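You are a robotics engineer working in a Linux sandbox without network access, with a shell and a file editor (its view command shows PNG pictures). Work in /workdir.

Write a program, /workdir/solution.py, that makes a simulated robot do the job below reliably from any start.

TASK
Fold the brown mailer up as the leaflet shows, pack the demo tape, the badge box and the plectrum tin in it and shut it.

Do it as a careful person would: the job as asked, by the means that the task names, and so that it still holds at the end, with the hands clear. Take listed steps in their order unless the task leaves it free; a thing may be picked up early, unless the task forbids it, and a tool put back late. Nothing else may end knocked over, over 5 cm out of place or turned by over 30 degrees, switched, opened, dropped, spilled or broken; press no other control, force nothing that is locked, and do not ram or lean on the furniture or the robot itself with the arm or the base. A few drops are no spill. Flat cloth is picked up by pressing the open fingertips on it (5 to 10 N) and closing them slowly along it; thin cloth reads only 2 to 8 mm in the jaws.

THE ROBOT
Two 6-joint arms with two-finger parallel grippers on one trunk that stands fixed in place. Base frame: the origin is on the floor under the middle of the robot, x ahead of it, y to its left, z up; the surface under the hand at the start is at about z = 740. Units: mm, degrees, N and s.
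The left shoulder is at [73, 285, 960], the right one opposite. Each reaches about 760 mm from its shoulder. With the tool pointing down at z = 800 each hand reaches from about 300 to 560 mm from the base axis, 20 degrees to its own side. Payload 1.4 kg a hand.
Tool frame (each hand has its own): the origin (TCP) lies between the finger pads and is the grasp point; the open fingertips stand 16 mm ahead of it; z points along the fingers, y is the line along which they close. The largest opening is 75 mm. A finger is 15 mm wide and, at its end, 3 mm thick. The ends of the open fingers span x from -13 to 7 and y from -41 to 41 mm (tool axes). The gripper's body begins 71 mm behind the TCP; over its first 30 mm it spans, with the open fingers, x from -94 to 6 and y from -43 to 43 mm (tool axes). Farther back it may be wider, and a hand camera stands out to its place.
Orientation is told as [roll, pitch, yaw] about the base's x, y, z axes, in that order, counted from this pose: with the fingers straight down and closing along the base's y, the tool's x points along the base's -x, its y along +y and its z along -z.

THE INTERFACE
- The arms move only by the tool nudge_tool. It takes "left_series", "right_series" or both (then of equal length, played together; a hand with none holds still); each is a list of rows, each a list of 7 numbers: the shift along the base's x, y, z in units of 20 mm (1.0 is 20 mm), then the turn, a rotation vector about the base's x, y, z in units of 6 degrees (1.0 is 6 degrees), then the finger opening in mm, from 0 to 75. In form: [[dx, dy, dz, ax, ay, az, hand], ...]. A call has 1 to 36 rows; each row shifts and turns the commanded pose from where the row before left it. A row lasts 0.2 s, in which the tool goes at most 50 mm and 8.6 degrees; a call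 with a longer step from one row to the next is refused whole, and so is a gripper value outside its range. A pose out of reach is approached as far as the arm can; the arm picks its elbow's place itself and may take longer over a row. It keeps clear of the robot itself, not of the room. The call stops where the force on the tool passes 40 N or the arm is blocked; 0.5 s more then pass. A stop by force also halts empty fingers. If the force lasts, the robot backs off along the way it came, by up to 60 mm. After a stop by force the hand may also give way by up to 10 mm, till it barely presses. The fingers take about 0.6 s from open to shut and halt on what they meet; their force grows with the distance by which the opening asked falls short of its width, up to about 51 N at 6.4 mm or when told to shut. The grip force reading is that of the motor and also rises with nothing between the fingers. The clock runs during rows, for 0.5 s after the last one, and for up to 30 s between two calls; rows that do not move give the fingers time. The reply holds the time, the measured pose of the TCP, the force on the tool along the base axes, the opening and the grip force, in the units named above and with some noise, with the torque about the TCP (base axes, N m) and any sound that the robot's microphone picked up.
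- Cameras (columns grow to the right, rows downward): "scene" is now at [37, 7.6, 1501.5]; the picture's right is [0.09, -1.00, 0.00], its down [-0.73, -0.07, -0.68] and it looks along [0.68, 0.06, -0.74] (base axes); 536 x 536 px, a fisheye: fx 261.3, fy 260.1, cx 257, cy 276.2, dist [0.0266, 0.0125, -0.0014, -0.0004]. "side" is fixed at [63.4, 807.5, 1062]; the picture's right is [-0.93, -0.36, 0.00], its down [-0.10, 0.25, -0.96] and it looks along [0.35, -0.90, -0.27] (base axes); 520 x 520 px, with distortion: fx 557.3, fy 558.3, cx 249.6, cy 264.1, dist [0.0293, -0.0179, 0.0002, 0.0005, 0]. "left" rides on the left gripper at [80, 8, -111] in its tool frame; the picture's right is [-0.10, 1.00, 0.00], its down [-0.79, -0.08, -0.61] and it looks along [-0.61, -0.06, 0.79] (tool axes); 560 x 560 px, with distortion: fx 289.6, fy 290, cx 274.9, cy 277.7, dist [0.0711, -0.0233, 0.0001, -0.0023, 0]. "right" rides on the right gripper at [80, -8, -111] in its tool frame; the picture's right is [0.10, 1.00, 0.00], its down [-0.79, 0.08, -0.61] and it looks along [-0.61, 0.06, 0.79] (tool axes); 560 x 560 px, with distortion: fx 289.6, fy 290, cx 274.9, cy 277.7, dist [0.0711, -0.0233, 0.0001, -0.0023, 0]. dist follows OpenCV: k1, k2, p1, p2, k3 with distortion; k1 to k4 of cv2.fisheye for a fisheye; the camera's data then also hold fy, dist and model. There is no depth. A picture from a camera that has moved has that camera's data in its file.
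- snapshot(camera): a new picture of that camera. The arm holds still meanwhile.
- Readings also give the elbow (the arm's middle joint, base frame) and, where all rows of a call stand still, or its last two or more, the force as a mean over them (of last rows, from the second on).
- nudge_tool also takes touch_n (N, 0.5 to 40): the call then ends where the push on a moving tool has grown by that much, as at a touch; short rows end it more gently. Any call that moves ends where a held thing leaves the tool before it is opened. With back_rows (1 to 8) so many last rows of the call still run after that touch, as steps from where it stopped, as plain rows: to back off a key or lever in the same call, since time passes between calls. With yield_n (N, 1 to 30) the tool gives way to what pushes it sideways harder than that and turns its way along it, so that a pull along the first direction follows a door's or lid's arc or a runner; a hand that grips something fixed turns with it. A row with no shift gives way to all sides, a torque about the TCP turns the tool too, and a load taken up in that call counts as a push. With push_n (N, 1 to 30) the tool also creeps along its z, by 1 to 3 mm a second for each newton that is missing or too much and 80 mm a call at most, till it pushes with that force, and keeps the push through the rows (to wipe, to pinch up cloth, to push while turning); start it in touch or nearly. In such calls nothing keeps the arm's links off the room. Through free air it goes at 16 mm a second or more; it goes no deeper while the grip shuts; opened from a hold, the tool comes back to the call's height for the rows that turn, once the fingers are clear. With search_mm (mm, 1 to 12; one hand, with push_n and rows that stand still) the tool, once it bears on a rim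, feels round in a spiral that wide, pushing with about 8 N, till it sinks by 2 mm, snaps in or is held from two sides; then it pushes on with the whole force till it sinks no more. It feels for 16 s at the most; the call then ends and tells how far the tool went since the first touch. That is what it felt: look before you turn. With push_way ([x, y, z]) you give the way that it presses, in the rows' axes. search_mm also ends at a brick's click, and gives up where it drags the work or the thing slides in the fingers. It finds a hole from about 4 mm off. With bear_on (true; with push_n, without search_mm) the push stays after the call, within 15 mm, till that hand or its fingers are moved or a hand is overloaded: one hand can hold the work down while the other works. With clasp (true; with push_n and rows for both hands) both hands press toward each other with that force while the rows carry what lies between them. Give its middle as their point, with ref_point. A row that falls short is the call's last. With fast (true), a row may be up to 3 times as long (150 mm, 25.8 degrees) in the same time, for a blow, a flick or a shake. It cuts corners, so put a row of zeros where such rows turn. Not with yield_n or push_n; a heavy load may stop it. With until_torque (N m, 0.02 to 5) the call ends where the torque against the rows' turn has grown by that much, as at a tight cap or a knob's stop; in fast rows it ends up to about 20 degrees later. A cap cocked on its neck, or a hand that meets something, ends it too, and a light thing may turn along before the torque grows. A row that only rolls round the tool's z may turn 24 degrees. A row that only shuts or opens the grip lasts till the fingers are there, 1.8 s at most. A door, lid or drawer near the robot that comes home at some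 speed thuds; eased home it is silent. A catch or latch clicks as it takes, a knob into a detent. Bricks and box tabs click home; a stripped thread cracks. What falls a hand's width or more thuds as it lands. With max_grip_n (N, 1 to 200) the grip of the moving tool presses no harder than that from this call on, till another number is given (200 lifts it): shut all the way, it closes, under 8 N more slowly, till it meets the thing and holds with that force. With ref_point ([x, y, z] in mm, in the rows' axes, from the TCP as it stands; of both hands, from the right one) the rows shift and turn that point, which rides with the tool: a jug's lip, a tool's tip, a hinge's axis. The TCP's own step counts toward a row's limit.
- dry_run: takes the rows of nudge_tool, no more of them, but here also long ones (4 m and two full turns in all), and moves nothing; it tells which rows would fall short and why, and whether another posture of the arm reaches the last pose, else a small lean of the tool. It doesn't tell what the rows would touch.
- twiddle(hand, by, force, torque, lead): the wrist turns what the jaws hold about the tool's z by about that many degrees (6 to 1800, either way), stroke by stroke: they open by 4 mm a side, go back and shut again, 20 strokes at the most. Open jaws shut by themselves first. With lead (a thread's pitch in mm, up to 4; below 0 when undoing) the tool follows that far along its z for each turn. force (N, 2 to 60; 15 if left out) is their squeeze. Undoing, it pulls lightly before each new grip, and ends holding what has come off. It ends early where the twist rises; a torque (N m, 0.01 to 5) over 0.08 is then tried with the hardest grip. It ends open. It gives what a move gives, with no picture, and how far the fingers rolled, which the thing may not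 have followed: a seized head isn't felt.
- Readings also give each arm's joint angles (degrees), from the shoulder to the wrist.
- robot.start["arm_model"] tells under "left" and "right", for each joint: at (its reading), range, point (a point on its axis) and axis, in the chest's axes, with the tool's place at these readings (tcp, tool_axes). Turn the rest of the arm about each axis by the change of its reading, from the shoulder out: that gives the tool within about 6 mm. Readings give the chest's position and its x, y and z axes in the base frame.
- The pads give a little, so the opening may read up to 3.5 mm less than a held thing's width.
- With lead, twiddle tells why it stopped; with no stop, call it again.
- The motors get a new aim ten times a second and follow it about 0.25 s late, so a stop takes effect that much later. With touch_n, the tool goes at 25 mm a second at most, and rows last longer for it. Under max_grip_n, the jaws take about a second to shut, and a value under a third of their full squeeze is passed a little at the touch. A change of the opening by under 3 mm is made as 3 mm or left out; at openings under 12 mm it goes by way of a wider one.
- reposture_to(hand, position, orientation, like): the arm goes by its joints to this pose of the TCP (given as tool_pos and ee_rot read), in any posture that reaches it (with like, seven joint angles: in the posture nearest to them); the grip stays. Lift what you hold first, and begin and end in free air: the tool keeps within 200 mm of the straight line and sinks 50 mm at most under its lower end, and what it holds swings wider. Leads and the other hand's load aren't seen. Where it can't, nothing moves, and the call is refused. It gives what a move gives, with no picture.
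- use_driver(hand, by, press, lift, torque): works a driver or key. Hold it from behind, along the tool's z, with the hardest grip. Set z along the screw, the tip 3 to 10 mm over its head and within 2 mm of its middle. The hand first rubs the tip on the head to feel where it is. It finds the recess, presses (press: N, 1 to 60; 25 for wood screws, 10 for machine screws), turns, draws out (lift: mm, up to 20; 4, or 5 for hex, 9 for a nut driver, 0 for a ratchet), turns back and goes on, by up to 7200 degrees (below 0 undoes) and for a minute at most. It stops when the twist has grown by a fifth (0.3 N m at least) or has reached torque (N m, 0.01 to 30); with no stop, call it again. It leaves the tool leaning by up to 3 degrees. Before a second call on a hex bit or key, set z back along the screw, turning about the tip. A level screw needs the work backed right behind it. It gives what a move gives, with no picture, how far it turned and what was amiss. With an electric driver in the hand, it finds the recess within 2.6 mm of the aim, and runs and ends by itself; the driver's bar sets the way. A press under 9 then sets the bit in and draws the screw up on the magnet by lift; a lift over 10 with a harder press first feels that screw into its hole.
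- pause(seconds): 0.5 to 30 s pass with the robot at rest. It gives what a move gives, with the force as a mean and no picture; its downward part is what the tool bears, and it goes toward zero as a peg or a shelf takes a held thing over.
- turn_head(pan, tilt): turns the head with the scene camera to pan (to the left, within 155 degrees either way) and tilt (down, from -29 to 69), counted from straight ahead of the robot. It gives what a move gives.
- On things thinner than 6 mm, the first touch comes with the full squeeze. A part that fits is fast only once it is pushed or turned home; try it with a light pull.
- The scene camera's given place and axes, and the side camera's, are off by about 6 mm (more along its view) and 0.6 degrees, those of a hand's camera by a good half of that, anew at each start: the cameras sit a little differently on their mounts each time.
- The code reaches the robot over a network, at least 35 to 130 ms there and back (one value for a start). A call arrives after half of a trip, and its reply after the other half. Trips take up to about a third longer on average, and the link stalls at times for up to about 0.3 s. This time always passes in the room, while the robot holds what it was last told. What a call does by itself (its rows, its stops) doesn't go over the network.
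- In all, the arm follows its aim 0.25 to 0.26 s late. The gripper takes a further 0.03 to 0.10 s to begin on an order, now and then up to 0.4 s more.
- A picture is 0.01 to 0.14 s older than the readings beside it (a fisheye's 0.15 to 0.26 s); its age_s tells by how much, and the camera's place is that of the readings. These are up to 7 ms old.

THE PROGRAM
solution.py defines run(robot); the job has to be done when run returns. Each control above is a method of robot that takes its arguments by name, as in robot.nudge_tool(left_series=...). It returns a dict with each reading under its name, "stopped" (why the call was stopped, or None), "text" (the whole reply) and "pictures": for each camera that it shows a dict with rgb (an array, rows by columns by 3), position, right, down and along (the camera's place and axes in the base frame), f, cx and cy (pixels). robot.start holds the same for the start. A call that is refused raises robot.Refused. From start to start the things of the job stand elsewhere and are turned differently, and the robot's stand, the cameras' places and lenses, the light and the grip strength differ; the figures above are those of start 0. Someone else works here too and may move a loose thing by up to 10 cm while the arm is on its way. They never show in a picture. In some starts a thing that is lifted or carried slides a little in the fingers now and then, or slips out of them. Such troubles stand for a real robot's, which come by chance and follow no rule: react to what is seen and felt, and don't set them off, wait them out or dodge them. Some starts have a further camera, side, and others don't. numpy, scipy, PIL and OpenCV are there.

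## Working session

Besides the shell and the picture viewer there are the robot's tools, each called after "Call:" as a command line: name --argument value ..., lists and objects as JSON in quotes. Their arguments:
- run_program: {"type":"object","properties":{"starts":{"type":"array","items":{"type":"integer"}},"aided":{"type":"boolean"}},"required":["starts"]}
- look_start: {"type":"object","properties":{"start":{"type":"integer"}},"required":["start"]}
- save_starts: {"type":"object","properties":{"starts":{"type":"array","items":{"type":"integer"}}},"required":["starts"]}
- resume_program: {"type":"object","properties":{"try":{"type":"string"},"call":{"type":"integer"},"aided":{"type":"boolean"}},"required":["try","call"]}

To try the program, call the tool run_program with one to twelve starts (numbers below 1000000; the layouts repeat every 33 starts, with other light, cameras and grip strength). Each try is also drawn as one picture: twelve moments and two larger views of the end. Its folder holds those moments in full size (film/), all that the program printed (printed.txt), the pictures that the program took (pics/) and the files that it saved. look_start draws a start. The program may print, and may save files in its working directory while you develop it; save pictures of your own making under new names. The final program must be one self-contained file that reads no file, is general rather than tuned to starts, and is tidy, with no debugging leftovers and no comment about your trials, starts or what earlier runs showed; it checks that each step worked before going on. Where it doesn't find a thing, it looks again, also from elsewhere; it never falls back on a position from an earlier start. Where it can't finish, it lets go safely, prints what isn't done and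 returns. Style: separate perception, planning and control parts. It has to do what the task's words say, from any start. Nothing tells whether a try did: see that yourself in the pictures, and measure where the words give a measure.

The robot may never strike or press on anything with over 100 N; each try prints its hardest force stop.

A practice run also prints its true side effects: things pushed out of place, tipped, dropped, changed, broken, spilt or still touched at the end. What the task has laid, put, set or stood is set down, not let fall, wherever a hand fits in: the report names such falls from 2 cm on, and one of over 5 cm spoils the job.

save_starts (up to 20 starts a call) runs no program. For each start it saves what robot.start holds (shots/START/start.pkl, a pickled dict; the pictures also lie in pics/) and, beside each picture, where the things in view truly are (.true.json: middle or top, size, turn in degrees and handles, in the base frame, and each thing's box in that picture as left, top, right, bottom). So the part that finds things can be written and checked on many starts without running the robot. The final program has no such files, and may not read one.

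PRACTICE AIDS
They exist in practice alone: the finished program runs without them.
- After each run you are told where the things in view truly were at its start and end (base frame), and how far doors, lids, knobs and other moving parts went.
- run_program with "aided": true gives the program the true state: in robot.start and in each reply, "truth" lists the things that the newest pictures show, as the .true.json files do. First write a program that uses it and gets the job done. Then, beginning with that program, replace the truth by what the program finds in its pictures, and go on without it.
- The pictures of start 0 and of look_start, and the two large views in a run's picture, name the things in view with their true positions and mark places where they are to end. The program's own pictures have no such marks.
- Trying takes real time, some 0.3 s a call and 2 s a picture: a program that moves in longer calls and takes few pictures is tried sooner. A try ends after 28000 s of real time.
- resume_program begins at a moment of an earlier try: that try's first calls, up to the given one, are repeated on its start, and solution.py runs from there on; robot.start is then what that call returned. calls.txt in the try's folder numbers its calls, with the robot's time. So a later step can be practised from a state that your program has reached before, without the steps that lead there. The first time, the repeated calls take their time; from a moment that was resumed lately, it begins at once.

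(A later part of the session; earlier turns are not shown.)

```bash
cd /workdir; cat dev/kin_.py dev/cam.py dev/geo.py dev/ctl.py
```

```text
import numpy as np
from scipy.spatial.transform import Rotation as Rot
R0=np.diag([-1.,1,-1])
def Rx(a): return Rot.from_euler('x',a,degrees=True).as_matrix()
def Ry(a): return Rot.from_euler('y',a,degrees=True).as_matrix()
def Rz(a): return Rot.from_euler('z',a,degrees=True).as_matrix()
SG={'left':1,'right':-1}
LIM=np.array([[-148,173],[-88,118],[2,175],[-88,88],[2,178],[-118,118]],float)
def fk(h,q,all=False):
    s=SG[h]
    R=Rz(-s*q[0]); p=np.array([60,300*s,960.])+R@[20,0,0]; P=[p]
    R=R@Ry(q[1]); p=p+R@[0,0,264]; P.append(p)
    R=R@Ry(q[2]); p=p+R@[-60,0,245]; P.append(p)
    R=R@Ry(q[3]); p=p+R@[0,0,74]; P.append(p)
    R=R@Rx(-s*q[4])@Ry(q[5])@Rx(90*s)
    p=p+R@[44,0,166.3]
    return (p,R,P) if all else (p,R)
def ik(h,p,R):
    s=SG[h]
    W=p-R@[44,0,166.3]
    d=W[:2]-[60,300*s]; a=np.degrees(np.arctan2(d[1],d[0])); r=np.hypot(*d)-20
    L=Rz(-a)@R; z=L[:,2]
    pitch=np.degrees(np.arctan2(z[0],z[2]))%360
    q5=np.degrees(np.arctan2(np.hypot(z[0],z[2]),-s*z[1]))
    M=(Ry(pitch)@Rx(-s*q5)).T@L@Rx(-90*s)
    q6=np.degrees(np.arctan2(M[0,2],M[0,0]))
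    x=r-74*np.sin(np.radians(pitch)); y=W[2]-960-74*np.cos(np.radians(pitch))
    l1=264;l2=np.hypot(60,245); c=(x*x+y*y-l1*l1-l2*l2)/(2*l1*l2)
    if abs(c)>1: return None
    e=np.arccos(c)
    q2=np.degrees(np.arctan2(x,y)-np.arctan2(l2*np.sin(e),l1+l2*np.cos(e)))
    q3=np.degrees(e+np.arctan2(60,245))
    return np.array([-s*a,q2,q3,pitch-q2-q3,q5,q6])
def margin(h,p,R):
    q=ik(h,np.array(p,float),R)
    if q is None: return -99
    return min((q-LIM[:,0]).min(),(LIM[:,1]-q).min(), q[2]-14)
import cv2
class Cam:
    def __init__(s,pic):
        s.rgb=pic['rgb']; s.p=np.array(pic['position'],float)
        M=np.array([pic['right'],pic['down'],pic['along']],float).T
        u,_,v=np.linalg.svd(M); s.R=u@v
        s.f=np.array([pic['f'],pic.get('fy',pic['f'])]); s.c=np.array([pic['cx'],pic['cy']])
        s.d=np.array(pic.get('dist',np.zeros(5)),float); s.fish=pic.get('model')=='fisheye'
    def project(s,P):
        X=(np.asarray(P,float)-s.p)@s.R
        z=X[...,2]
        if s.fish:
            r=np.hypot(X[...,0],X[...,1])+1e-9; t=np.arctan2(r,z); t2=t*t; k=s.d
            m=t*(1+t2*(k[0]+t2*(k[1]+t2*(k[2]+t2*k[3]))))/r
            uv=X[...,:2]*m[...,None]
        else:
            zz=np.maximum(z,1e-3); x=X[...,0]/zz; y=X[...,1]/zz; r2=x*x+y*y; k=s.d
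            bad=(r2>2.6)|(z<1); r2=np.minimum(r2,2.6)
            m=1+r2*(k[0]+r2*(k[1]+r2*k[4]))
            uv=np.stack([x*m+2*k[2]*x*y+k[3]*(r2+2*x*x),y*m+k[2]*(r2+2*y*y)+2*k[3]*x*y],-1)
            uv[bad]=-9
        return uv*s.f+s.c
    def ray(s,uv):
        uv=np.asarray(uv,float).reshape(-1,1,2); K=np.array([[s.f[0],0,s.c[0]],[0,s.f[1],s.c[1]],[0,0,1]])
        n=(cv2.fisheye.undistortPoints(uv,K,s.d[:4]) if s.fish else cv2.undistortPoints(uv,K,s.d)).reshape(-1,2)
        d=np.c_[n,np.ones(len(n))]@s.R.T
        return d/np.linalg.norm(d,axis=1)[:,None]
    def onplane(s,uv,z):
        d=s.ray(uv); return s.p+d*((z-s.p[2])/d[:,2])[:,None]
    def sample(s,P,img=None):
        uv=s.project(P).astype(np.float32)
        return cv2.remap(s.rgb if img is None else img,uv[...,0],uv[...,1],cv2.INTER_CUBIC)
def V(*a): return np.array(a,float)
def unit(v): return np.asarray(v,float)/np.linalg.norm(v)
def turn(axis,a): return Rot.from_rotvec(np.radians(a)*unit(axis)).as_matrix()
TABLE=740.; CARD=2.7; UP=V(0,0,1)
def both(half): return half+[(-x,y) for x,y in half[::-1]]
PANELS={'base':(None,None,0,both([(90.5,-56.5),(90.5,56.5)])),
 'front':('base',(0,-1),56.5,both([(3.6,-120.7),(6.7,-122.8),(9.5,-129.5),(86.3,-129.5),(86.3,-56.5)])),
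 'back':('base',(0,1),56.5,both([(86.3,56.5),(86.3,129.5)])),
 'lid':('back',(0,1),129.5,both([(80,129.5),(80,239)])),
 'flap':('lid',(0,1),239,both([(75,239),(75,282.5),(70,297),(60,303),(52,304.2)]))}
for s in (1,-1):
    for name,parent,d,poly in (
        ('fear','front',87.5,[(87.5,-128),(114.3,-125.8),(139.5,-112),(139.5,-64.3),(135.8,-60.3),(87.5,-60.3)]),
        ('bear','back',87.5,[(87.5,128),(114.3,125.8),(139.5,112),(139.5,64.3),(135.8,60.3),(87.5,60.3)]),
        ('outer','base',90.5,[(90.5,-58),(164,-58),(164,58),(90.5,58)]),
        ('top',('outer',s),164,[(164,-55),(170.5,-55),(170.5,55),(164,55)]),
        ('inner',('top',s),170.5,[(170.5,-54),(242.5,-51),(242.5,-41),(244.5,-38.5),(244.5,-21),(242.5,-19),(242.5,19),(244.5,21),(244.5,38.5),(242.5,41),(242.5,51),(170.5,54)]),
        ('wing','lid',80,[(80,133.8),(90,135.5),(100,139),(111,146),(122.5,155.8),(133.8,168.8),(142.6,180.5),(142.6,212),(80,232.5)])):
        PANELS[name,s]=(parent,(s,0),d,[(s*x,y) for x,y in poly])
class Mailer:
    def __init__(s,x,y,yaw,ang=None):
        s.pos=V(x,y,TABLE+CARD/2); s.yaw=yaw; s.R=Rz(yaw); s.ang={k:0. for k in PANELS}; s.ang.update(ang or {})
    def bent(s,ang):
        m=Mailer(0,0,s.yaw,{**s.ang,**ang}); m.pos,m.R=s.pos,s.R; return m
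    def tipped(s,k,a,lift=0):
        _,u,d,_=PANELS[k]; m=s.bent({}); o=s.at('base',*(d*V(*u))); T=turn(np.cross(UP,s.way('base',*u)),a)
        m.R=T@s.R; m.pos=o+T@(s.pos-o)+UP*lift; return m
    def frame(s,k='base'):
        parent,u,d,_=PANELS[k]
        if parent is None: return s.R,s.pos
        R,p=s.frame(parent); u=V(*u,0); T=turn(np.cross(u,UP),s.ang[k])
        return R@T,p+R@(d*u-T@(d*u))
    def at(s,k,x,y,z=0):
        R,p=s.frame(k); return p+R@V(x,y,z)
    def way(s,k,x,y,z=0): return s.frame(k)[0]@V(x,y,z)
    def pinch(s,k,xy,back,cam):
        z=-unit(s.way(k,*back)); x=s.way(k,*cam); x=unit(x-z*(x@z))
        return s.at(k,*xy),np.c_[x,np.cross(z,x),z]
def hand(back,cam):
    z=-unit(back); x=unit(cam-z*(np.asarray(cam)@z)); return np.c_[x,np.cross(z,x),z]
def cs(a): return np.cos(np.radians(a)),np.sin(np.radians(a))
import pickle,builtins,time,re
_LOG=open('log.txt','w')
def print(*a,**k): builtins.print(*a,**k,file=_LOG,flush=True)
np.set_printoptions(precision=1,suppress=True,linewidth=200)
def pose(r,h):
    return np.array(r[h+'_tool_pos']), Rot.from_euler('xyz',r[h+'_ee_rot'],degrees=True).as_matrix()@R0
def grav(h,q):
    p,R,P=fk(h,q,True); s=SG[h]; W=P[3]
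    coms=[(P[0]+P[1])/2,(P[1]+P[2])/2,(P[2]+P[3])/2,W+R@[0,0,70]]; ms=[1.4,1.0,0.5,1.0]
    n=Rz(-s*q[0])@[0,1,0]; a5=Rz(-s*q[0])@Ry(q[1]+q[2]+q[3])@[-s,0,0]
    t=[0]
    for j in range(3): t.append(sum(np.cross(coms[k]-P[j],[0,0,-9.81*ms[k]])@n for k in range(j,4))/1000)
    t.append(np.cross(coms[3]-W,[0,0,-9.81])@a5/1000); t.append(0)
    return np.array(t)
def jac(h,q,t=(0,0,0)):
    p,R,P=fk(h,q,True); s=SG[h]; p=p+R@np.array(t,float)
    n=Rz(-s*q[0])@[0,1,0]; a5=Rz(-s*q[0])@Ry(q[1]+q[2]+q[3])@[-s,0,0]
    ax=np.array([[0,0,-s],n,n,n,a5,R@Rx(-90*s)@[0,1,0]]); at=np.array([[60,300*s,960],P[0],P[1],P[2],P[3],P[3]])
    return np.r_[np.cross(ax,p-at).T/1000,ax.T]
FRIC=V(.26,.7,.45,.35,.45,.4)
KP=V(85,85,85,11,11,11)
TIP=V(0,0,16); ZERO=np.zeros(3)
OTHER={'left':'right','right':'left'}; HAND={1:'left',-1:'right'}
CAL31={'left':(V(0.01,1.30,-1.25,1.34,1.20,-0.57),V(0,-0.07,0.21,0.13,-0.12,0)),'right':(V(0,0.88,-0.28,1.43,1.26,1.60),V(0,0.01,0.01,0.63,0.03,0))}
class Halt(Exception): pass
class Way:
    def __init__(s,p,R,w=None,F=ZERO,M=ZERO,step=30,n=None,pad=0,free=False,at=None):
        if at is not None: M=M+np.cross(at-p,F)/1000
        s.p,s.R,s.w,s.load,s.step,s.n,s.pad,s.free=np.array(p,float),R,w,np.r_[F,M],step,n,pad,free
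class Arm:
    def __init__(s,h,r):
        s.h=h; s.off,s.sag=CAL31[h]; s.dp=V(5,0,0); s.read(r); s.w=r[h+'_width']; s.reset(r)
    def reset(s,r):
        s.cmd=pose(r,s.h); s.goal=s.q.copy(); s.load=np.zeros(6); s.dir=np.zeros(6); s.tip=TIP
    def read(s,r):
        s.q=ik(s.h,*pose(r,s.h)); s.F=np.array(r[s.h+'_force']); s.M=np.array(r[s.h+'_ft_torque']); s.width=r[s.h+'_width']
    def true(s,q=None,t=TIP):
        q=s.q if q is None else q
        p,R=fk(s.h,q+s.off+s.sag*grav(s.h,q)); return p+s.dp+R@t,R
    def solve(s,p,R,t=TIP):
        q=ik(s.h,p-s.dp-R@t,R); return q-s.off-s.sag*grav(s.h,q-s.off)
    def plan(s,ways):
        out=[]
        for wp in ways:
            w0=s.w; w1=w0 if wp.w is None else wp.w; tip=lambda u: TIP+[0,wp.pad*(w0+(w1-w0)*u)/2,0]
            qa=s.goal; p0,Ra=s.true(qa,tip(0)); rv=Rot.from_matrix(wp.R@Ra.T).as_rotvec()
            qb=s.solve(wp.p,wp.R,tip(1))
            n=wp.n or int(max(np.linalg.norm(wp.p-p0)/(45 if wp.free else wp.step),np.degrees(np.linalg.norm(rv))/7.5))+1
            for k in range(1,n+1):
                u=k/n
                q=qa+(qb-qa)*u if wp.free else s.solve(p0+(wp.p-p0)*u,Rot.from_rotvec(rv*u).as_matrix()@Ra,tip(u))
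                s.dir=np.clip(s.dir+(q-s.goal)/.15,-1,1); s.goal=q
                out.append((q+FRIC*s.dir+np.degrees(jac(s.h,q,tip(u)).T@(s.load+(wp.load-s.load)*u)/KP),w0+(w1-w0)*u if wp.pad else w1))
            s.load,s.w,s.tip=wp.load,w1,tip(1)
        return out
    def poses(s,qs):
        out=[]; p0,Ra=s.cmd
        for p,R,w in qs:
            rv=Rot.from_matrix(R@Ra.T).as_rotvec(); n=int(max(np.linalg.norm(p-p0)/49.5,np.degrees(np.linalg.norm(rv))/8.55))+1
            out+=[(p0+(p-p0)*k/n,Rot.from_rotvec(rv*k/n).as_matrix()@Ra,w) for k in range(1,n+1)]; p0,Ra=p,R
        return out
    def rows(s,ps):
        out=[]
        for p,R,w in ps:
            out.append([float(x) for x in (*((p-s.cmd[0])/20),*(np.degrees(Rot.from_matrix(R@s.cmd[1].T).as_rotvec())/6),w)]); s.cmd=(p,R)
        return out
NAMES={'front':'front wall','back':'back wall','lid':'lid','flap':'tuck flap'}
for s_,n_ in ((1,'right'),(-1,'left')):
    for k_,v_ in dict(fear='front ear',bear='back ear',outer='outer wall',top='wall top',inner='inner wall',wing='lid wing').items(): NAMES[k_,s_]=n_+' '+v_
def short(k): return k if isinstance(k,str) else k[0]+'+-'[k[1]<0]
class Bot:
    def __init__(s,robot):
        s.robot=robot; s.r=robot.start; s.n=0; s.T={}; s.arm={h:Arm(h,s.r) for h in SG}; s.note(s.r); s.t0=time.time(); s.states={}; s.mem={}
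        if s.r['clock']>0:
            import glob
            for f in sorted(glob.glob('/workdir/runs/*/state.pkl'))[::-1]:
                st=pickle.load(open(f,'rb')); key=(s.r['clock'],tuple(s.r['left_tool_pos']),tuple(s.r['right_tool_pos']))
                k=sorted([k for k in st if abs(k[0]-key[0])<1.5 and np.allclose(k[1:],key[1:],atol=.8)],key=lambda k:abs(k[0]-key[0]))
                if k:
                    d=pickle.loads(st[k[0]]); s.n=d['n']; s.T=d['T']; s.mem=d.get('mem',{})
                    for h in SG: s.arm[h].__dict__.update(d[h])
                    print('resumed',f,s.n); break
    def keep(s):
        s.states[(s.r['clock'],tuple(s.r['left_tool_pos']),tuple(s.r['right_tool_pos']))]=pickle.dumps(dict(n=s.n,T=s.T,mem=s.mem,**{h:s.arm[h].__dict__ for h in SG}))
        pickle.dump(s.states,open('state.pkl','wb'))
    def note(s,r):
        for t in r.get('truth',[]): s.T[t['name'].replace('brown mailer ','')]=t
    def truth(s):
        t=s.T['brown mailer']
        return Mailer(*t['centre'][:2],t['yaw'],{k:s.T[n]['now'] for k,n in NAMES.items() if n in s.T})
    def tr(s):
        m=s.truth(); t=s.T['brown mailer']; seen={t['name'].replace('brown mailer ','') for t in s.r.get('truth',[])}
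        a={short(k)+'?'*(NAMES[k] not in seen):round(v) for k,v in m.ang.items() if abs(v)>=.5}; old=getattr(s,'_a',{}); s._a=a
        return '[%d %d %d%s] '%(*m.pos[:2],m.yaw,' T%d'%t['tilt'] if t['tilt'] else '')+' '.join(f'{k}={v}' for k,v in a.items() if old.get(k)!=v)
    def do(s,h,ways,hold=0,**kw): return s.go(hold,kw,**{h:ways})
    def go(s,hold=0,kw={},**ways):
        todo={h:[(*fk(h,q),w) for q,w in s.arm[h].plan(ws)] for h,ws in ways.items()}; rows=ways; bad=[]; extra=hold
        for h in todo:
            for p,R,w in todo[h]:
                c=p+R@V(88,0,-122)
                if c[0]<185 and c[2]<872 and abs(c[1])<420: bad=['CAM',c]
        while todo:
            todo={h:s.arm[h].poses(ps) for h,ps in todo.items()}; n=max(map(len,todo.values()))+extra; extra=0
            todo={h:ps+ps[-1:]*(n-len(ps)) for h,ps in todo.items()}; before={h:(*a.cmd,a.w) for h,a in s.arm.items()}
            s.r=s.robot.nudge_tool(**{h+'_series':s.arm[h].rows(ps[:36]) for h,ps in todo.items()},**kw); s.n+=1; stop=s.r['stopped']
            bad+=[l[-110:] for l in s.r['text'].split('\n') if 'reach' in l or 'ound' in l or 'heard' in l or 'click' in l]
            if 'out of reach' in s.r['text'] or stop and 'held thing' not in stop: break
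            k=36
            if stop:
                k=min(int(re.search(r'row (\d+)',stop).group(1)),n); bad.append(f'left@{k}')
                todo={h:todo[h][k:] or todo[h][-1:] if h in todo else [before[h]] for h in SG}
                for h,a in s.arm.items(): a.cmd=pose(s.r,h)
                if len(bad)>12: break
            else: todo={h:ps[k:] for h,ps in todo.items() if ps[k:]}
        s.note(s.r)
        for h,a in s.arm.items(): a.read(s.r)
        m=s.truth(); I=lambda v:'('+','.join('%.0f'%x for x in v)+')'
        out=[]
        for h in rows:
            a=s.arm[h]; p,R=a.true(t=a.tip); pg,Rg=a.true(a.goal,a.tip); loc=lambda v:v@Rz(m.yaw)
            out.append(f'{h[0]}{I(loc(p-m.pos))} F{I(loc(a.F))} e{I(loc(p-pg))} r{I(loc(np.degrees(Rot.from_matrix(R@Rg.T).as_rotvec())))} w{a.width:.1f}')
        print(s.n,*out,s.tr(),(s.r['stopped'] or '')[:200],bad or '')
        if s.r['stopped'] or 'out of reach' in s.r['text']:
            for h in SG: s.arm[h].reset(s.r)
        s.keep()
        if (s.r['stopped'] and 'held thing' not in s.r['stopped']) or 'out of reach' in s.r['text']: raise Halt
        return s.r
    def snap(s,cam):
        r=s.robot.snapshot(camera=cam); s.n+=1; s.note(r); return r
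    def rest(s,t):
        s.r=s.robot.pause(seconds=t); s.n+=1; s.note(s.r); print(s.n,'rest',t,s.tr()); s.keep()
    def done(s):
        s._a={}; print('END',s.tr(),'real %.0f sim %.0f'%(time.time()-s.t0,s.r['clock']))
def aim(h,p,tilt=0,roll=0):
    a=np.degrees(np.arctan2(p[1]-300*SG[h],p[0]-60))
    return (np.array(p,float),Rz(a)@Ry(-tilt)@R0@Rz(roll))
def park(h,w=None): return Way(*aim(h,[300,SG[h]*360,950]),w=w,free=True)
```

```bash
cd /workdir; cat dev/st.py dev/e8.py
```

```text
def fit(h,p,R): return margin(h,p-R@TIP,R)
def rise(b,h,z=900,w=None):
    p,R=b.arm[h].true(b.arm[h].goal)
    return [Way(p,R,n=2)]*bool(b.arm[h].load.any())+[Way(V(p[0],p[1],max(p[2],z)),R,w=w)]
def item_truth(b,name):
    t=b.T[name]; return V(*t['centre'][:2],TABLE),t['yaw'],t['size']
def carry(b,h,name,to,to_yaw):
    p,yaw,size=item_truth(b,name); z=max(size[2]-25,4); best=(-1e9,)
    for k in (0,180) if size[0]>70 else (0,90,180,270):
        for lean in range(-40,41,10):
            for flip in (0,180):
                G=Rz(k)@Ry(lean)@R0; Ra,Rb=Rz(yaw)@G,Rz(to_yaw+flip)@G
                s=min(min(fit(h,q+UP*u,R) for q,R in ((p,Ra),(to,Rb)) for u in (z,z+90)),20)-abs(lean)/10-3*(k%180>0)
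                if s>best[0]: best=(s,Ra,Rb)
    s,Ra,Rb=best; print('carry',name,s); p=p+UP*z; to=to+UP*z
    b.do(h,[Way(p+UP*90,Ra,75,free=True),Way(p+UP*20,Ra),Way(p,Ra,step=8)],2)
    b.do(h,[Way(p,Ra,0,n=1)],max_grip_n=20)
    b.do(h,[Way(p+UP*90,Ra),Way(to+UP*90,Rb,free=True),Way(to+UP*15,Rb),Way(to,Rb,step=5)],2)
    b.do(h,[Way(to,Rb,75,n=3),Way(to+UP*90,Rb),park(h)],max_grip_n=200)
def press(b,h,p,R,force=22,w=0):
    b.do(h,[Way(p+UP*100,R,w,free=True),Way(p+UP*10,R),Way(p,R,step=4),Way(p,R,F=-force*UP,n=3)],1)
def wrap(a): return (a+180)%360-180
POCKETS=[((0,-125),(0,-1),(-1,1))]+[((s*x,y),(s*u,v),k) for s in (1,-1) for (x,y),(u,v),k in (((145,-63),(.7,-.7),0),((145,63),(.7,.7),0),((103,134),(.97,.25),0),((81,240),(.8,.6),0))]
def shove(b,m,x,y,yaw):
    def between(u): return Mailer(m.pos[0]+(x-m.pos[0])*u,m.pos[1]+(y-m.pos[1])*u,m.yaw+wrap(yaw-m.yaw)*u)
    def spot(h,k,u,out=0):
        p=between(u).at('base',*(V(*k[0])+out*V(*k[1])),-CARD/2); r=np.hypot(p[0]-60,p[1]-300*SG[h])
        return aim(h,p,np.interp(r,(420,600),(8,35)))
    def rate(a,c,end):
        d=unit(V(*a[0])-V(*c[0]))
        if min(d@a[1],-d@c[1])<.7: return -1e9
        out=20
        for u in (0,end/2,end):
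            (p,R),(q,S)=spot('left',a,u),spot('right',c,u)
            out=min(out,fit('left',p+UP*70,R),fit('right',q+UP*70,S),(min(p[0],q[0])-250)/2,(p[1]-q[1]-150)/4)
        return out+20*end if out>8 else out-100
    a,c,end=max(((a,c,e) for a in POCKETS for c in POCKETS if a!=c for e in (1,.7,.4)),key=lambda k:rate(*k))
    print('shove',a[0],c[0],end,rate(a,c,end))
    use={'left':a,'right':c}; n=int(end*max(abs(wrap(yaw-m.yaw))/5,np.hypot(x-m.pos[0],y-m.pos[1])/15))+2
    def at(h,u,out,z=0,**k): p,R=spot(h,use[h],u,out); return Way(p+UP*z,R,**k)
    b.go(1,**{h:[at(h,0,18,70,w=0,free=True),at(h,0,18,10),at(h,0,18,F=-3*UP,step=4)] for h in SG})
    b.go(1,**{h:[at(h,0,-8,F=-3*UP,step=8)] for h in SG})
    b.go(2,**{h:[at(h,end*k/n,-8,F=-3*UP,n=1) for k in range(1,n+1)] for h in SG})
    b.go(**{h:[at(h,end,8,n=2),at(h,end,10,100)] for h in SG})

class Edge:
    """poses of the outer finger's pad at the free edge of a flat-lying flap"""
    def __init__(s,m,root,edge,along,cam):
        _,u,d,_=PANELS[root]; s.u=m.way('base',*u); s.L=edge-d; s.cam=cam
        s.o=m.at('base',*(V(*u)*d+along),-CARD/2); s.pad=np.sign(s.tool(0)[:,1]@s.u)
    def tool(s,t): c,n=cs(t); return hand(c*UP+n*s.u,s.cam)
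    def at(s,a,dr,t,f=0,fp=0,z=0,**k):
        c,n=cs(a); rad=c*s.u+n*UP
        return Way(s.o+(s.L+dr)*rad+UP*z,s.tool(t),F=-f*rad+fp*(c*UP-n*s.u),pad=s.pad,**k)
def flick(b,h,e,push,load,top):
    b.do(h,[e.at(0,14,10,z=80,w=75,free=True)])
    for i in range(4):
        b.do(h,[e.at(0,14,10,z=14,step=20),e.at(0,12,10,z=-1.5,step=5),e.at(0,0,10,2,z=-1.5,step=6),e.at(0,0,10,push,z=-1,n=2)],1)
        b.do(h,[e.at(top*k/4,0,10,push,load*min(k/2.5,1),n=1) for k in (1,2,3,4)])
        a=b.arm[h]; r=np.linalg.norm(a.true(t=a.tip)[0]-e.o)
        if r>e.L-13:
            b.do(h,[e.at(top*.6,0,10,push*.7,load/2,n=1),e.at(top*.25,0,10,push/3,n=1),e.at(top*.25,16,10,n=2)]); return True
        b.do(h,[e.at(top,16,10,n=2)])
    return False
def front_wall(b,sg):
    m=b.truth(); hl,h=HAND[sg],HAND[-sg]; x=-sg*30
    c,n=cs(40)
    press(b,hl,m.at('base',-x,8,1.35),hand(m.way('base',-.25*sg*n,n,c),V(-1,0,0)))
    m=b.truth(); e=Edge(m,'front',129.5,V(x,0),m.way('base',-sg,0))
    flick(b,h,e,7,4.5,33)
    def push(a,r,t,f=0,**k):
        mm=m.bent({'front':a}); return Way(mm.at('front',x,-56.5-r,-4),e.tool(t),F=f*mm.way('front',0,0,1),**k)
    b.do(h,[push(12,95,50,w=0,n=7),push(5,85,55),push(7,62,55,step=8)],1)
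    b.do(h,[push(a,r,t,f,n=2) for a,r,t,f in ((20,58,55,1),(35,55,55,2.5),(50,55,50,3.5),(70,55,45,4),(90,55,40,4))],1)
    b.do(h,[push(a,55,38,4,n=2) for a in (110,130,145)],1)
    b.do(h,[push(162,55,38,4,n=3)],1)
    b.rest(3)
    b.do(h,[push(a,55,38,f,n=2) for a,f in ((140,2),(115,1),(90,0),(70,0))]+[push(70,100,38)],1)
    b.go(**{h:[park(h)],hl:rise(b,hl,820)+[park(hl)]}); b.snap('scene'); print(b.tr())
def grab(b,h,p,R,w=50,out=60,free=True):
    b.do(h,[Way(p-R[:,2]*out,R,w,free=free),Way(p,R,step=15)],1)
    b.do(h,[Way(p,R,0,n=1)])
    return b.arm[h].width>1.2
def let_go(b,h,out=60,w=50):
    p,R=b.arm[h].true(b.arm[h].goal)
    return [Way(p,R,n=2)]*bool(b.arm[h].load.any())+[Way(p,R,w,n=3),Way(p-out*R[:,2],R)]
def lid_pinch(m,sg): c,n=cs(35); return m.pinch('lid',(-sg*104,197),(-sg*n,c),(-sg,0))
def back_scoop(b,sg):
    m=b.truth(); h,hl=HAND[sg],HAND[-sg]
    anchor=lambda m,**k:Way(*m.pinch('front',(-sg*20,-104.5),(-.2*sg,-1),(-sg,0)),**k)
    w=anchor(m); grab(b,hl,w.p,w.R)
    m=Mailer(410,-95*sg,(-22,202)[sg<0],m.ang)
    R=lid_pinch(m.bent({'back':45}),sg)[1]; pad=np.sign(-R[2,1])
    def under(y,z,**k): return Way(m.at('lid',-sg*100,y,z-CARD/2),R,pad=pad,**k)
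    b.go(1,**{hl:[anchor(m,step=15),anchor(m.tipped(('outer',sg),12),F=UP,n=4)],h:[under(275,90,w=75,free=True)]})
    b.do(h,[under(262,22),under(255,13,step=8),under(205,13,step=15)],1)
    b.do(hl,[anchor(m,n=4),anchor(m,n=1)]+[anchor(m,w=50,n=3),Way(anchor(m).p+60*UP,anchor(m).R)])
    back_over(b,sg,m)
def back_over(b,sg,m):
    h,hl=HAND[sg],HAND[-sg]; c,n=cs(10)
    press(b,hl,m.at('base',0,-20,1.35),hand(m.way('base',-.2*sg,-n,c),m.way('base',-sg,0)))
    m=b.truth(); R=lid_pinch(m.bent({'back':45}),sg)[1]; pad=np.sign(-R[2,1])
    def bend(a,l,down=0,**k):
        mm=m.bent({'back':a,'lid':l}); top=mm.at('back',-sg*90,129.5)
        Mb=min(.004*a+.03,.22); Ml=np.clip(.004*l,-.2,.2)
        F=(Mb-Ml)/.073*mm.way('back',0,0,1) if a<=115 else -UP*(Mb-Ml)/.073/cs(180-a)[0]
        return Way(*lid_pinch(mm,sg),F=F-down*(UP if a>115 else mm.way('back',0,1)),M=Ml*m.way('base',1,0),at=top,**k)
    b.do(h,[Way(lid_pinch(m.bent({'back':a,'lid':a*.35}),sg)[0],R,pad=pad) for a in (10,22)]+[bend(35,12,pad=pad),bend(38,10,pad=pad,w=0,n=5)],2)
    for a,l,d in ((55,-5,1),(75,-24,2),(95,-46,3),(110,-62,3),(122,-74,1)):
        b.do(h,[bend(a,l,d)],1)
    b.do(hl,rise(b,hl,850)+[park(hl)])
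    for a,l,d in ((130,-90,0),(140,-76,4),(146,-70,8)):
        b.do(h,[bend(a,l,d)],1)
    b.rest(4)
    b.do(h,[Way(*lid_pinch(m.bent({'back':a,'lid':l}),sg),F=-2*UP) for a,l in ((130,-66),(110,-58),(85,-48))],1)
    b.do(h,let_go(b,h)); b.snap(h); b.snap('scene')
def move_box(b,x,y,yaw):
    for _ in range(4):
        m=b.truth(); dy=wrap(yaw-m.yaw)
        if abs(dy)<4 and np.hypot(x-m.pos[0],y-m.pos[1])<12: return
        def at(k,u):
            h,cam,lean=k; c,n=cs(lean)
            return Mailer(m.pos[0]+(x-m.pos[0])*u,m.pos[1]+(y-m.pos[1])*u,m.yaw+dy*u,{'front':m.ang['front']+(87-m.ang['front'])*min(2*u,1)}).pinch('front',(0,-104.5),(n,-c),(cam,0))
        def rate(k,end):
            p,R=at(k,0); q,S=at(k,end)
            out=min([fit(k[0],*at(k,end*u)) for u in (0,.5,1)]+[fit(k[0],p-60*R[:,2],R),fit(k[0],q-60*S[:,2],S)])
            return min(out,25)+30*end-abs(k[2])/10 if out>12 else out-100
        k,end=max((((h,cam,lean),end) for h in SG for cam in (1,-1) for lean in (-20,0,20) for end in (1,.75,.5,.3)),key=lambda k:rate(*k))
        print('move',k,end,rate(k,end)); h=k[0]; grab(b,h,*at(k,0)); n=int(end*abs(dy)/10)+2
        b.do(h,[Way(*at(k,end*u/n),F=.5*UP,step=15) for u in range(1,n+1)],2)
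        b.do(h,let_go(b,h)+[park(h)])
def hold_flap(b,s):
    m=b.truth(); press(b,HAND[s*-1],m.at('base',s*200,-20,1.35),hand(m.way('base',.2*s,-.1,1),V(-1,0,0)),18)
def ear(b,k,s,top=152,wait=3):
    m=b.truth(); h=HAND[-s]; sy,cam,lean,wall=((-1,-1,10,'front'),(1,1,22,'back'))[k=='bear']; c,n=cs(lean); a0=m.ang[k,s]
    def held(a,w=88 if k=='fear' else 90,r=105):
        return m.bent({(k,s):a,wall:w}).pinch((k,s),(s*120,sy*r),(s*n,sy*c),(s*cam,0))
    a1=max(a0,15); R=held(a1)[1]; p=held(a0,m.ang[wall],108)[0]+m.way('base',0,sy*3)
    b.do(h,[Way(p+UP*70,R,40,free=True),Way(p,R,step=15)],1)
    b.do(h,[Way(*held(a1),w=0,n=5)],2)
    if b.arm[h].width<1.2: raise Halt
    b.do(h,[Way(*held(u),n=1) for u in np.linspace(a1,top,21)[1:]],1)
    b.rest(wait)
    b.do(h,[Way(*held(u),n=1) for u in np.linspace(top,95,9)[1:]],1)
    p,R=held(95)
    b.do(h,[Way(p,R,30,n=3),Way(p+UP*70,R)]); b.snap(h); print(b.tr())
def ears(b):
    for s in (1,-1):
        hold_flap(b,-s)
        if b.truth().ang['fear',s]<60: ear(b,'fear',s,wait=8)
        ear(b,'bear',s,wait=15 if s>0 else 3)
        b.go(**{HAND[-s]:[park(HAND[-s])],HAND[s]:rise(b,HAND[s],850)+[park(HAND[s])]})
    b.snap('scene')
def side_wall(b,s):
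    m=b.truth(); h,hl=HAND[-s],HAND[s]; c,n=cs(20)
    if m.ang['inner',-s]>60: anchor=lambda m,**k:Way(m.at('base',-s*87.3,-5,42),hand(m.way('base',0,-n,c),m.way('base',0,-1)),**k)
    else: anchor=lambda m,**k:Way(*m.bent({('bear',-s):90}).pinch(('bear',-s),(-s*117,105),(-s*cs(28)[1],cs(28)[0]),(-s,0)),**k)
    w=anchor(m)
    if not grab(b,hl,w.p,w.R,40): raise Halt
    def tool(t,f=18): c,n=cs(f); return hand(m.way('base',s*cs(t)[1],-n*cs(t)[0],c*cs(t)[0]),m.way('base',0,-1))
    def under(x,z,**k): return Way(m.at('base',s*x,-5,z),tool(55),**k)
    m=m.bent({'back':90})
    b.go(1,**{hl:[anchor(m,F=-5*UP,n=5),anchor(m.tipped(('outer',-s),9),F=-2*UP,n=4,M=.1*m.way('base',0,-s))],h:[under(275,80,w=0,free=True)]})
    b.do(h,[under(262,22),under(255,14,step=8),under(217,14,step=15)],1)
    b.do(hl,[anchor(m,n=4),anchor(m.bent({'back':91}),F=-12*UP,n=5)])
    m=b.truth()
    shape=lambda a,f,g=None:m.bent({('outer',s):a,('top',s):min(f*.7,70),('inner',s):f-min(f*.7,70)})
    def push(a,f,t,force,y=-5,lean=18,**k):
        mm=shape(a,f); return Way(mm.at(('inner',s),s*215.5,y,-CARD),tool(t,lean),F=force*mm.way(('inner',s),0,0,1),**k)
    pad=np.sign(tool(0)[:,1]@m.way('base',-s,0))
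    b.do(h,[push(20,12,55,.5),push(42,15,50,1,5,25),push(66,16,38,1.2,15,35),push(85,22,25,1.2,22,45,w=56,pad=pad,n=6)],1)
    b.do(h,[push(*k,22,45,pad=pad) for k in ((89,48,16,1.5),(89,70,10,2.5))],1)
    def roll(beta,r,t=0,gap=0,force=3):
        cb,sb=cs(beta); x=84.5-r*cb-1.35*sb
        return Way(m.at('base',s*x,22,76-r*sb+1.35*cb),tool(t,45),92+gap-x,F=-force*cb*UP,pad=pad,n=3)
    b.do(h,[roll(3,42,6,4),roll(20,42,3,1),roll(40,44),roll(58,50)],1)
    def at(z,w,f=0,**k): return Way(m.at('base',s*(91.8-max(w,9)/2),22,z),tool(0,45),w,F=-f*UP,at=m.at('base',s*87,-40,75),**k)
    b.do(h,[at(24,26,1,n=3)])
    b.do(h,[at(34,0,0,n=3)],2)
    b.do(h,[at(28,0,0,n=2)],1,max_grip_n=6)
    b.do(h,[at(18,0,8,n=3)],1)
    b.do(h,[at(17,0,18,n=3)],1)
    b.do(h,[at(17,0,0,n=3),at(18,30,n=3),at(95,30)],max_grip_n=200); b.snap(h); print(b.tr())
    b.go(**{h:[park(h)],hl:let_go(b,hl,70,35)+[park(hl)]}); b.snap('scene'); print(b.tr())
def side_tool(m,s,t,f): c,n=cs(f); return hand(m.way('base',s*cs(t)[1],-n*cs(t)[0],c*cs(t)[0]),m.way('base',0,-1))
def notch(b,s,y=-20,force=12):
    m=b.truth(); h=HAND[-s]; R=side_tool(m,s,55,45); p=m.at('base',s*89,y,69)
    b.do(h,[Way(p-60*R[:,2],R,16,free=True),Way(p-14*R[:,2],R),Way(p+2*UP,R,step=5),Way(p,R,F=-force*UP,n=3)],1)
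def unnotch(b,s):
    h=HAND[-s]; p,R=b.arm[h].true(b.arm[h].goal); return [Way(p,R,n=2),Way(p-60*R[:,2],R)]
def lid_tool(m,s,lam,psi=68): c,n=cs(psi); m=m.bent({'lid':lam}); return hand(m.way('lid',s*n,c),m.way('lid',s*c,-n))
def raise_lid(b,s,top=25):
    m=b.truth(); h=HAND[-s]; R=lid_tool(m,s,0)
    b.do(h,[Way(m.at('base',s*180,140,130),R,0,free=True),Way(m.at('base',s*170,140,100),R),Way(m.at('base',s*98,140,100),R)],1)
    def at(a,f): mm=m.bent({'lid':a}); return Way(mm.at('lid',s*98,192,-5),lid_tool(m,s,max(a,0)*.4),F=f*mm.way('lid',0,0,1),n=2)
    b.do(h,[at(-45,.5),at(-30,1.5),at(-15,2),at(0,2.5)],1)
    b.do(h,[at(12,2.5),at(top,2.5)],1)
    b.rest(2)
    b.do(h,[at(10,1),at(-5,0),at(-20,0)],1)
    p,R=b.arm[h].true(b.arm[h].goal)
    b.do(h,[Way(p+m.way('base',s*80,0),R)]); b.snap('scene'); print(b.tr())
def hold_wall(b,s,force=16):
    m=b.truth(); h=HAND[-s]; c,n=cs(52); spot=lambda m:(m.at('base',s*87.3,-12,56),hand(m.way('base',0,-n,c),m.way('base',0,-1)))
    p,R=spot(m)
    b.do(h,[Way(p+UP*45+m.way('base',0,-45),R,45,free=True),Way(p,R,step=15)],1)
    b.do(h,[Way(p,R,0,n=3)],1)
    if b.arm[h].width<5: raise Halt
    m=Mailer(425,0,-90); p,R=spot(m)
    b.do(h,[Way(p,R,step=12),Way(p,R,F=-force*UP,at=m.at('base',s*72,0,48),n=4)],1)
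def wing(b,s):
    m=b.truth(); h=HAND[-s]; lam=m.ang['lid']; R=lid_tool(m,s,lam+5); pad=np.sign(R[:,1]@m.way('lid',0,0,1))
    def at(x,z,w=None,a=0,f=0,d=0,l=180,**k):
        mm=m.bent({('wing',s):a,'lid':lam+d})
        return Way(mm.at('lid',s*x,l,z),R,w,F=f*mm.way(('wing',s),0,0,1),pad=pad,**k)
    b.do(h,[at(190,-15,62,free=True),at(125,-12)],1)
    b.do(h,[at(125,0,f=.5,n=2),at(122,20,a=25,f=1.5,d=12,n=3)],1)
    b.do(h,[at(112,40,a=50,f=2,d=14,n=3)],1)
    b.do(h,[at(95,48,a=70,f=2.5,d=10,n=2),at(80,45,a=88,f=2.5,d=4,n=2)],1)
    b.do(h,[at(55,36,42,a=120,f=2.5,n=4)],1)
    b.do(h,[at(40,17,20,a=150,f=2.5,n=4)],1)
    b.rest(3)
    b.do(h,[at(55,36,42,a=120,f=1,n=3),at(80,45,62,n=3),at(110,45),at(190,45)],1); b.snap(h); b.snap('scene'); print(b.tr())
def free_wall(b,s):
    h=HAND[-s]; m=b.truth(); p,R=b.arm[h].true(b.arm[h].goal)
    return [Way(p,R,n=3),Way(p,R,45,n=3),Way(p+UP*45+m.way('base',0,-45),R),park(h)]
def flap(b,h='left'):
    m=b.truth(); s=-SG[h]; c,n=cs(31); lam=m.ang['lid']
    def pin(l,a): return m.bent({'lid':l,'flap':a}).pinch('flap',(s*30,268),(s*n,c),(s,0))
    R=pin(0,18)[1]; p=pin(lam,0)[0]
    b.do(h,[Way(p-55*R[:,2],R,70,free=True),Way(p,R,step=15)],1)
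    b.do(h,[Way(*pin(0,18),w=0,n=5)],2)
    if b.arm[h].width<1.2: raise Halt
    def bend(l,a,down=3,**k):
        mm=m.bent({'lid':l,'flap':a})
        Mf=.0035*min(a,20+.344*a); Ml=.0037*max(l-lam,-20+.344*l)
        return Way(*pin(l,a),F=(Ml-Mf)/.11*mm.way('lid',0,0,1),M=Mf*m.way('base',1,0),at=mm.at('lid',s*20,239),**k)
    for l,a in ((-8,50),(-20,80),(-30,100),(-40,116)): b.do(h,[bend(l,a)],1)
    b.rest(2)
    b.do(h,[Way(*pin(l,a)) for l,a in ((-30,90),(-20,68))],1)
    b.do(h,let_go(b,h,60,40)); b.snap(h); b.snap('scene'); print(b.tr())
def lid_hand(m,s,t,lean=30): c,n=cs(lean); return hand(m.way('base',s*n,-c*cs(t)[1],c*cs(t)[0]),m.way('base',s,0))
def shut(b,h,err=ZERO):
    m=b.truth(); m.pos=m.pos+err; s=-SG[h]; x=-s*12; tool=lambda t:lid_hand(m,s,t,28); pad=np.sign(tool(0)[:,1]@m.way('base',0,-1)); d=46
    def on(l,a,t=None,w=75,f=0,H=0,out=0,**k):
        mm=m.bent({'lid':l,'flap':a}); p=mm.at('flap',x,239+d,-1.35-out)
        if t is None: t=l-90+a/2; w=min(np.linalg.norm(p-mm.at('lid',x,239-d,-1.35)),75)
        return Way(p,tool(t),w,F=-f*UP+H*m.way('base',0,1),pad=pad,**k)
    l0,a0=m.ang['lid'],m.ang['flap']
    notch(b,-s,-15,18)
    b.do(h,rise(b,h,1000,75)+[on(l0,a0,14,out=30,free=True),on(l0,a0,14,f=.5,step=8)],1)
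    for k in ((l0+9,a0+8,12),(20,a0+10,3),(32,a0+8,-5),(41,a0+8)):
        b.do(h,[on(*k,f=1.5,step=12)],1)
    for l,a,H in ((41,85,.8),(42,100,1.7),(45,114,2.5),(53,115,2.5),(60,115,2.5)):
        b.do(h,[on(l,a,f=2.2,H=H,n=3)],1)
    b.snap('scene')
    def lid(a,t,w,f,**k): return Way(m.bent({'lid':a}).at('lid',x,239-d,-1.35),tool(t),w,F=-f*UP,pad=-pad,**k)
    b.do(h,[lid(68,17,51,3,n=3)],1)
    b.do(h,[lid(76,5,54,3.5,n=3)],1)
    b.go(1,**{h:[lid(78,2,75,3.5,n=3)],OTHER[h]:unnotch(b,-s)+[park(OTHER[h])]})
    b.do(h,[lid(90,2,75,5,n=3)],1)
    b.do(h,[lid(90,2,75,8,n=3)],2)
    p=lid(90,2,75,0).p
    b.do(h,[lid(90,2,75,0,n=3),Way(p+UP*70,tool(2),pad=-pad,step=10)]); b.snap(h); print(b.tr()); b.do(h,[park(h)]); b.rest(10); b.snap('scene'); print(b.tr())
def run(robot):
    b=Bot(robot)
    try: job(b)
    except Halt: b.snap('left'); b.snap('right'); b.snap('scene')
    b.done()
def job(b):
    b.snap('scene'); print(b.tr())
    shut(b,'right')
```

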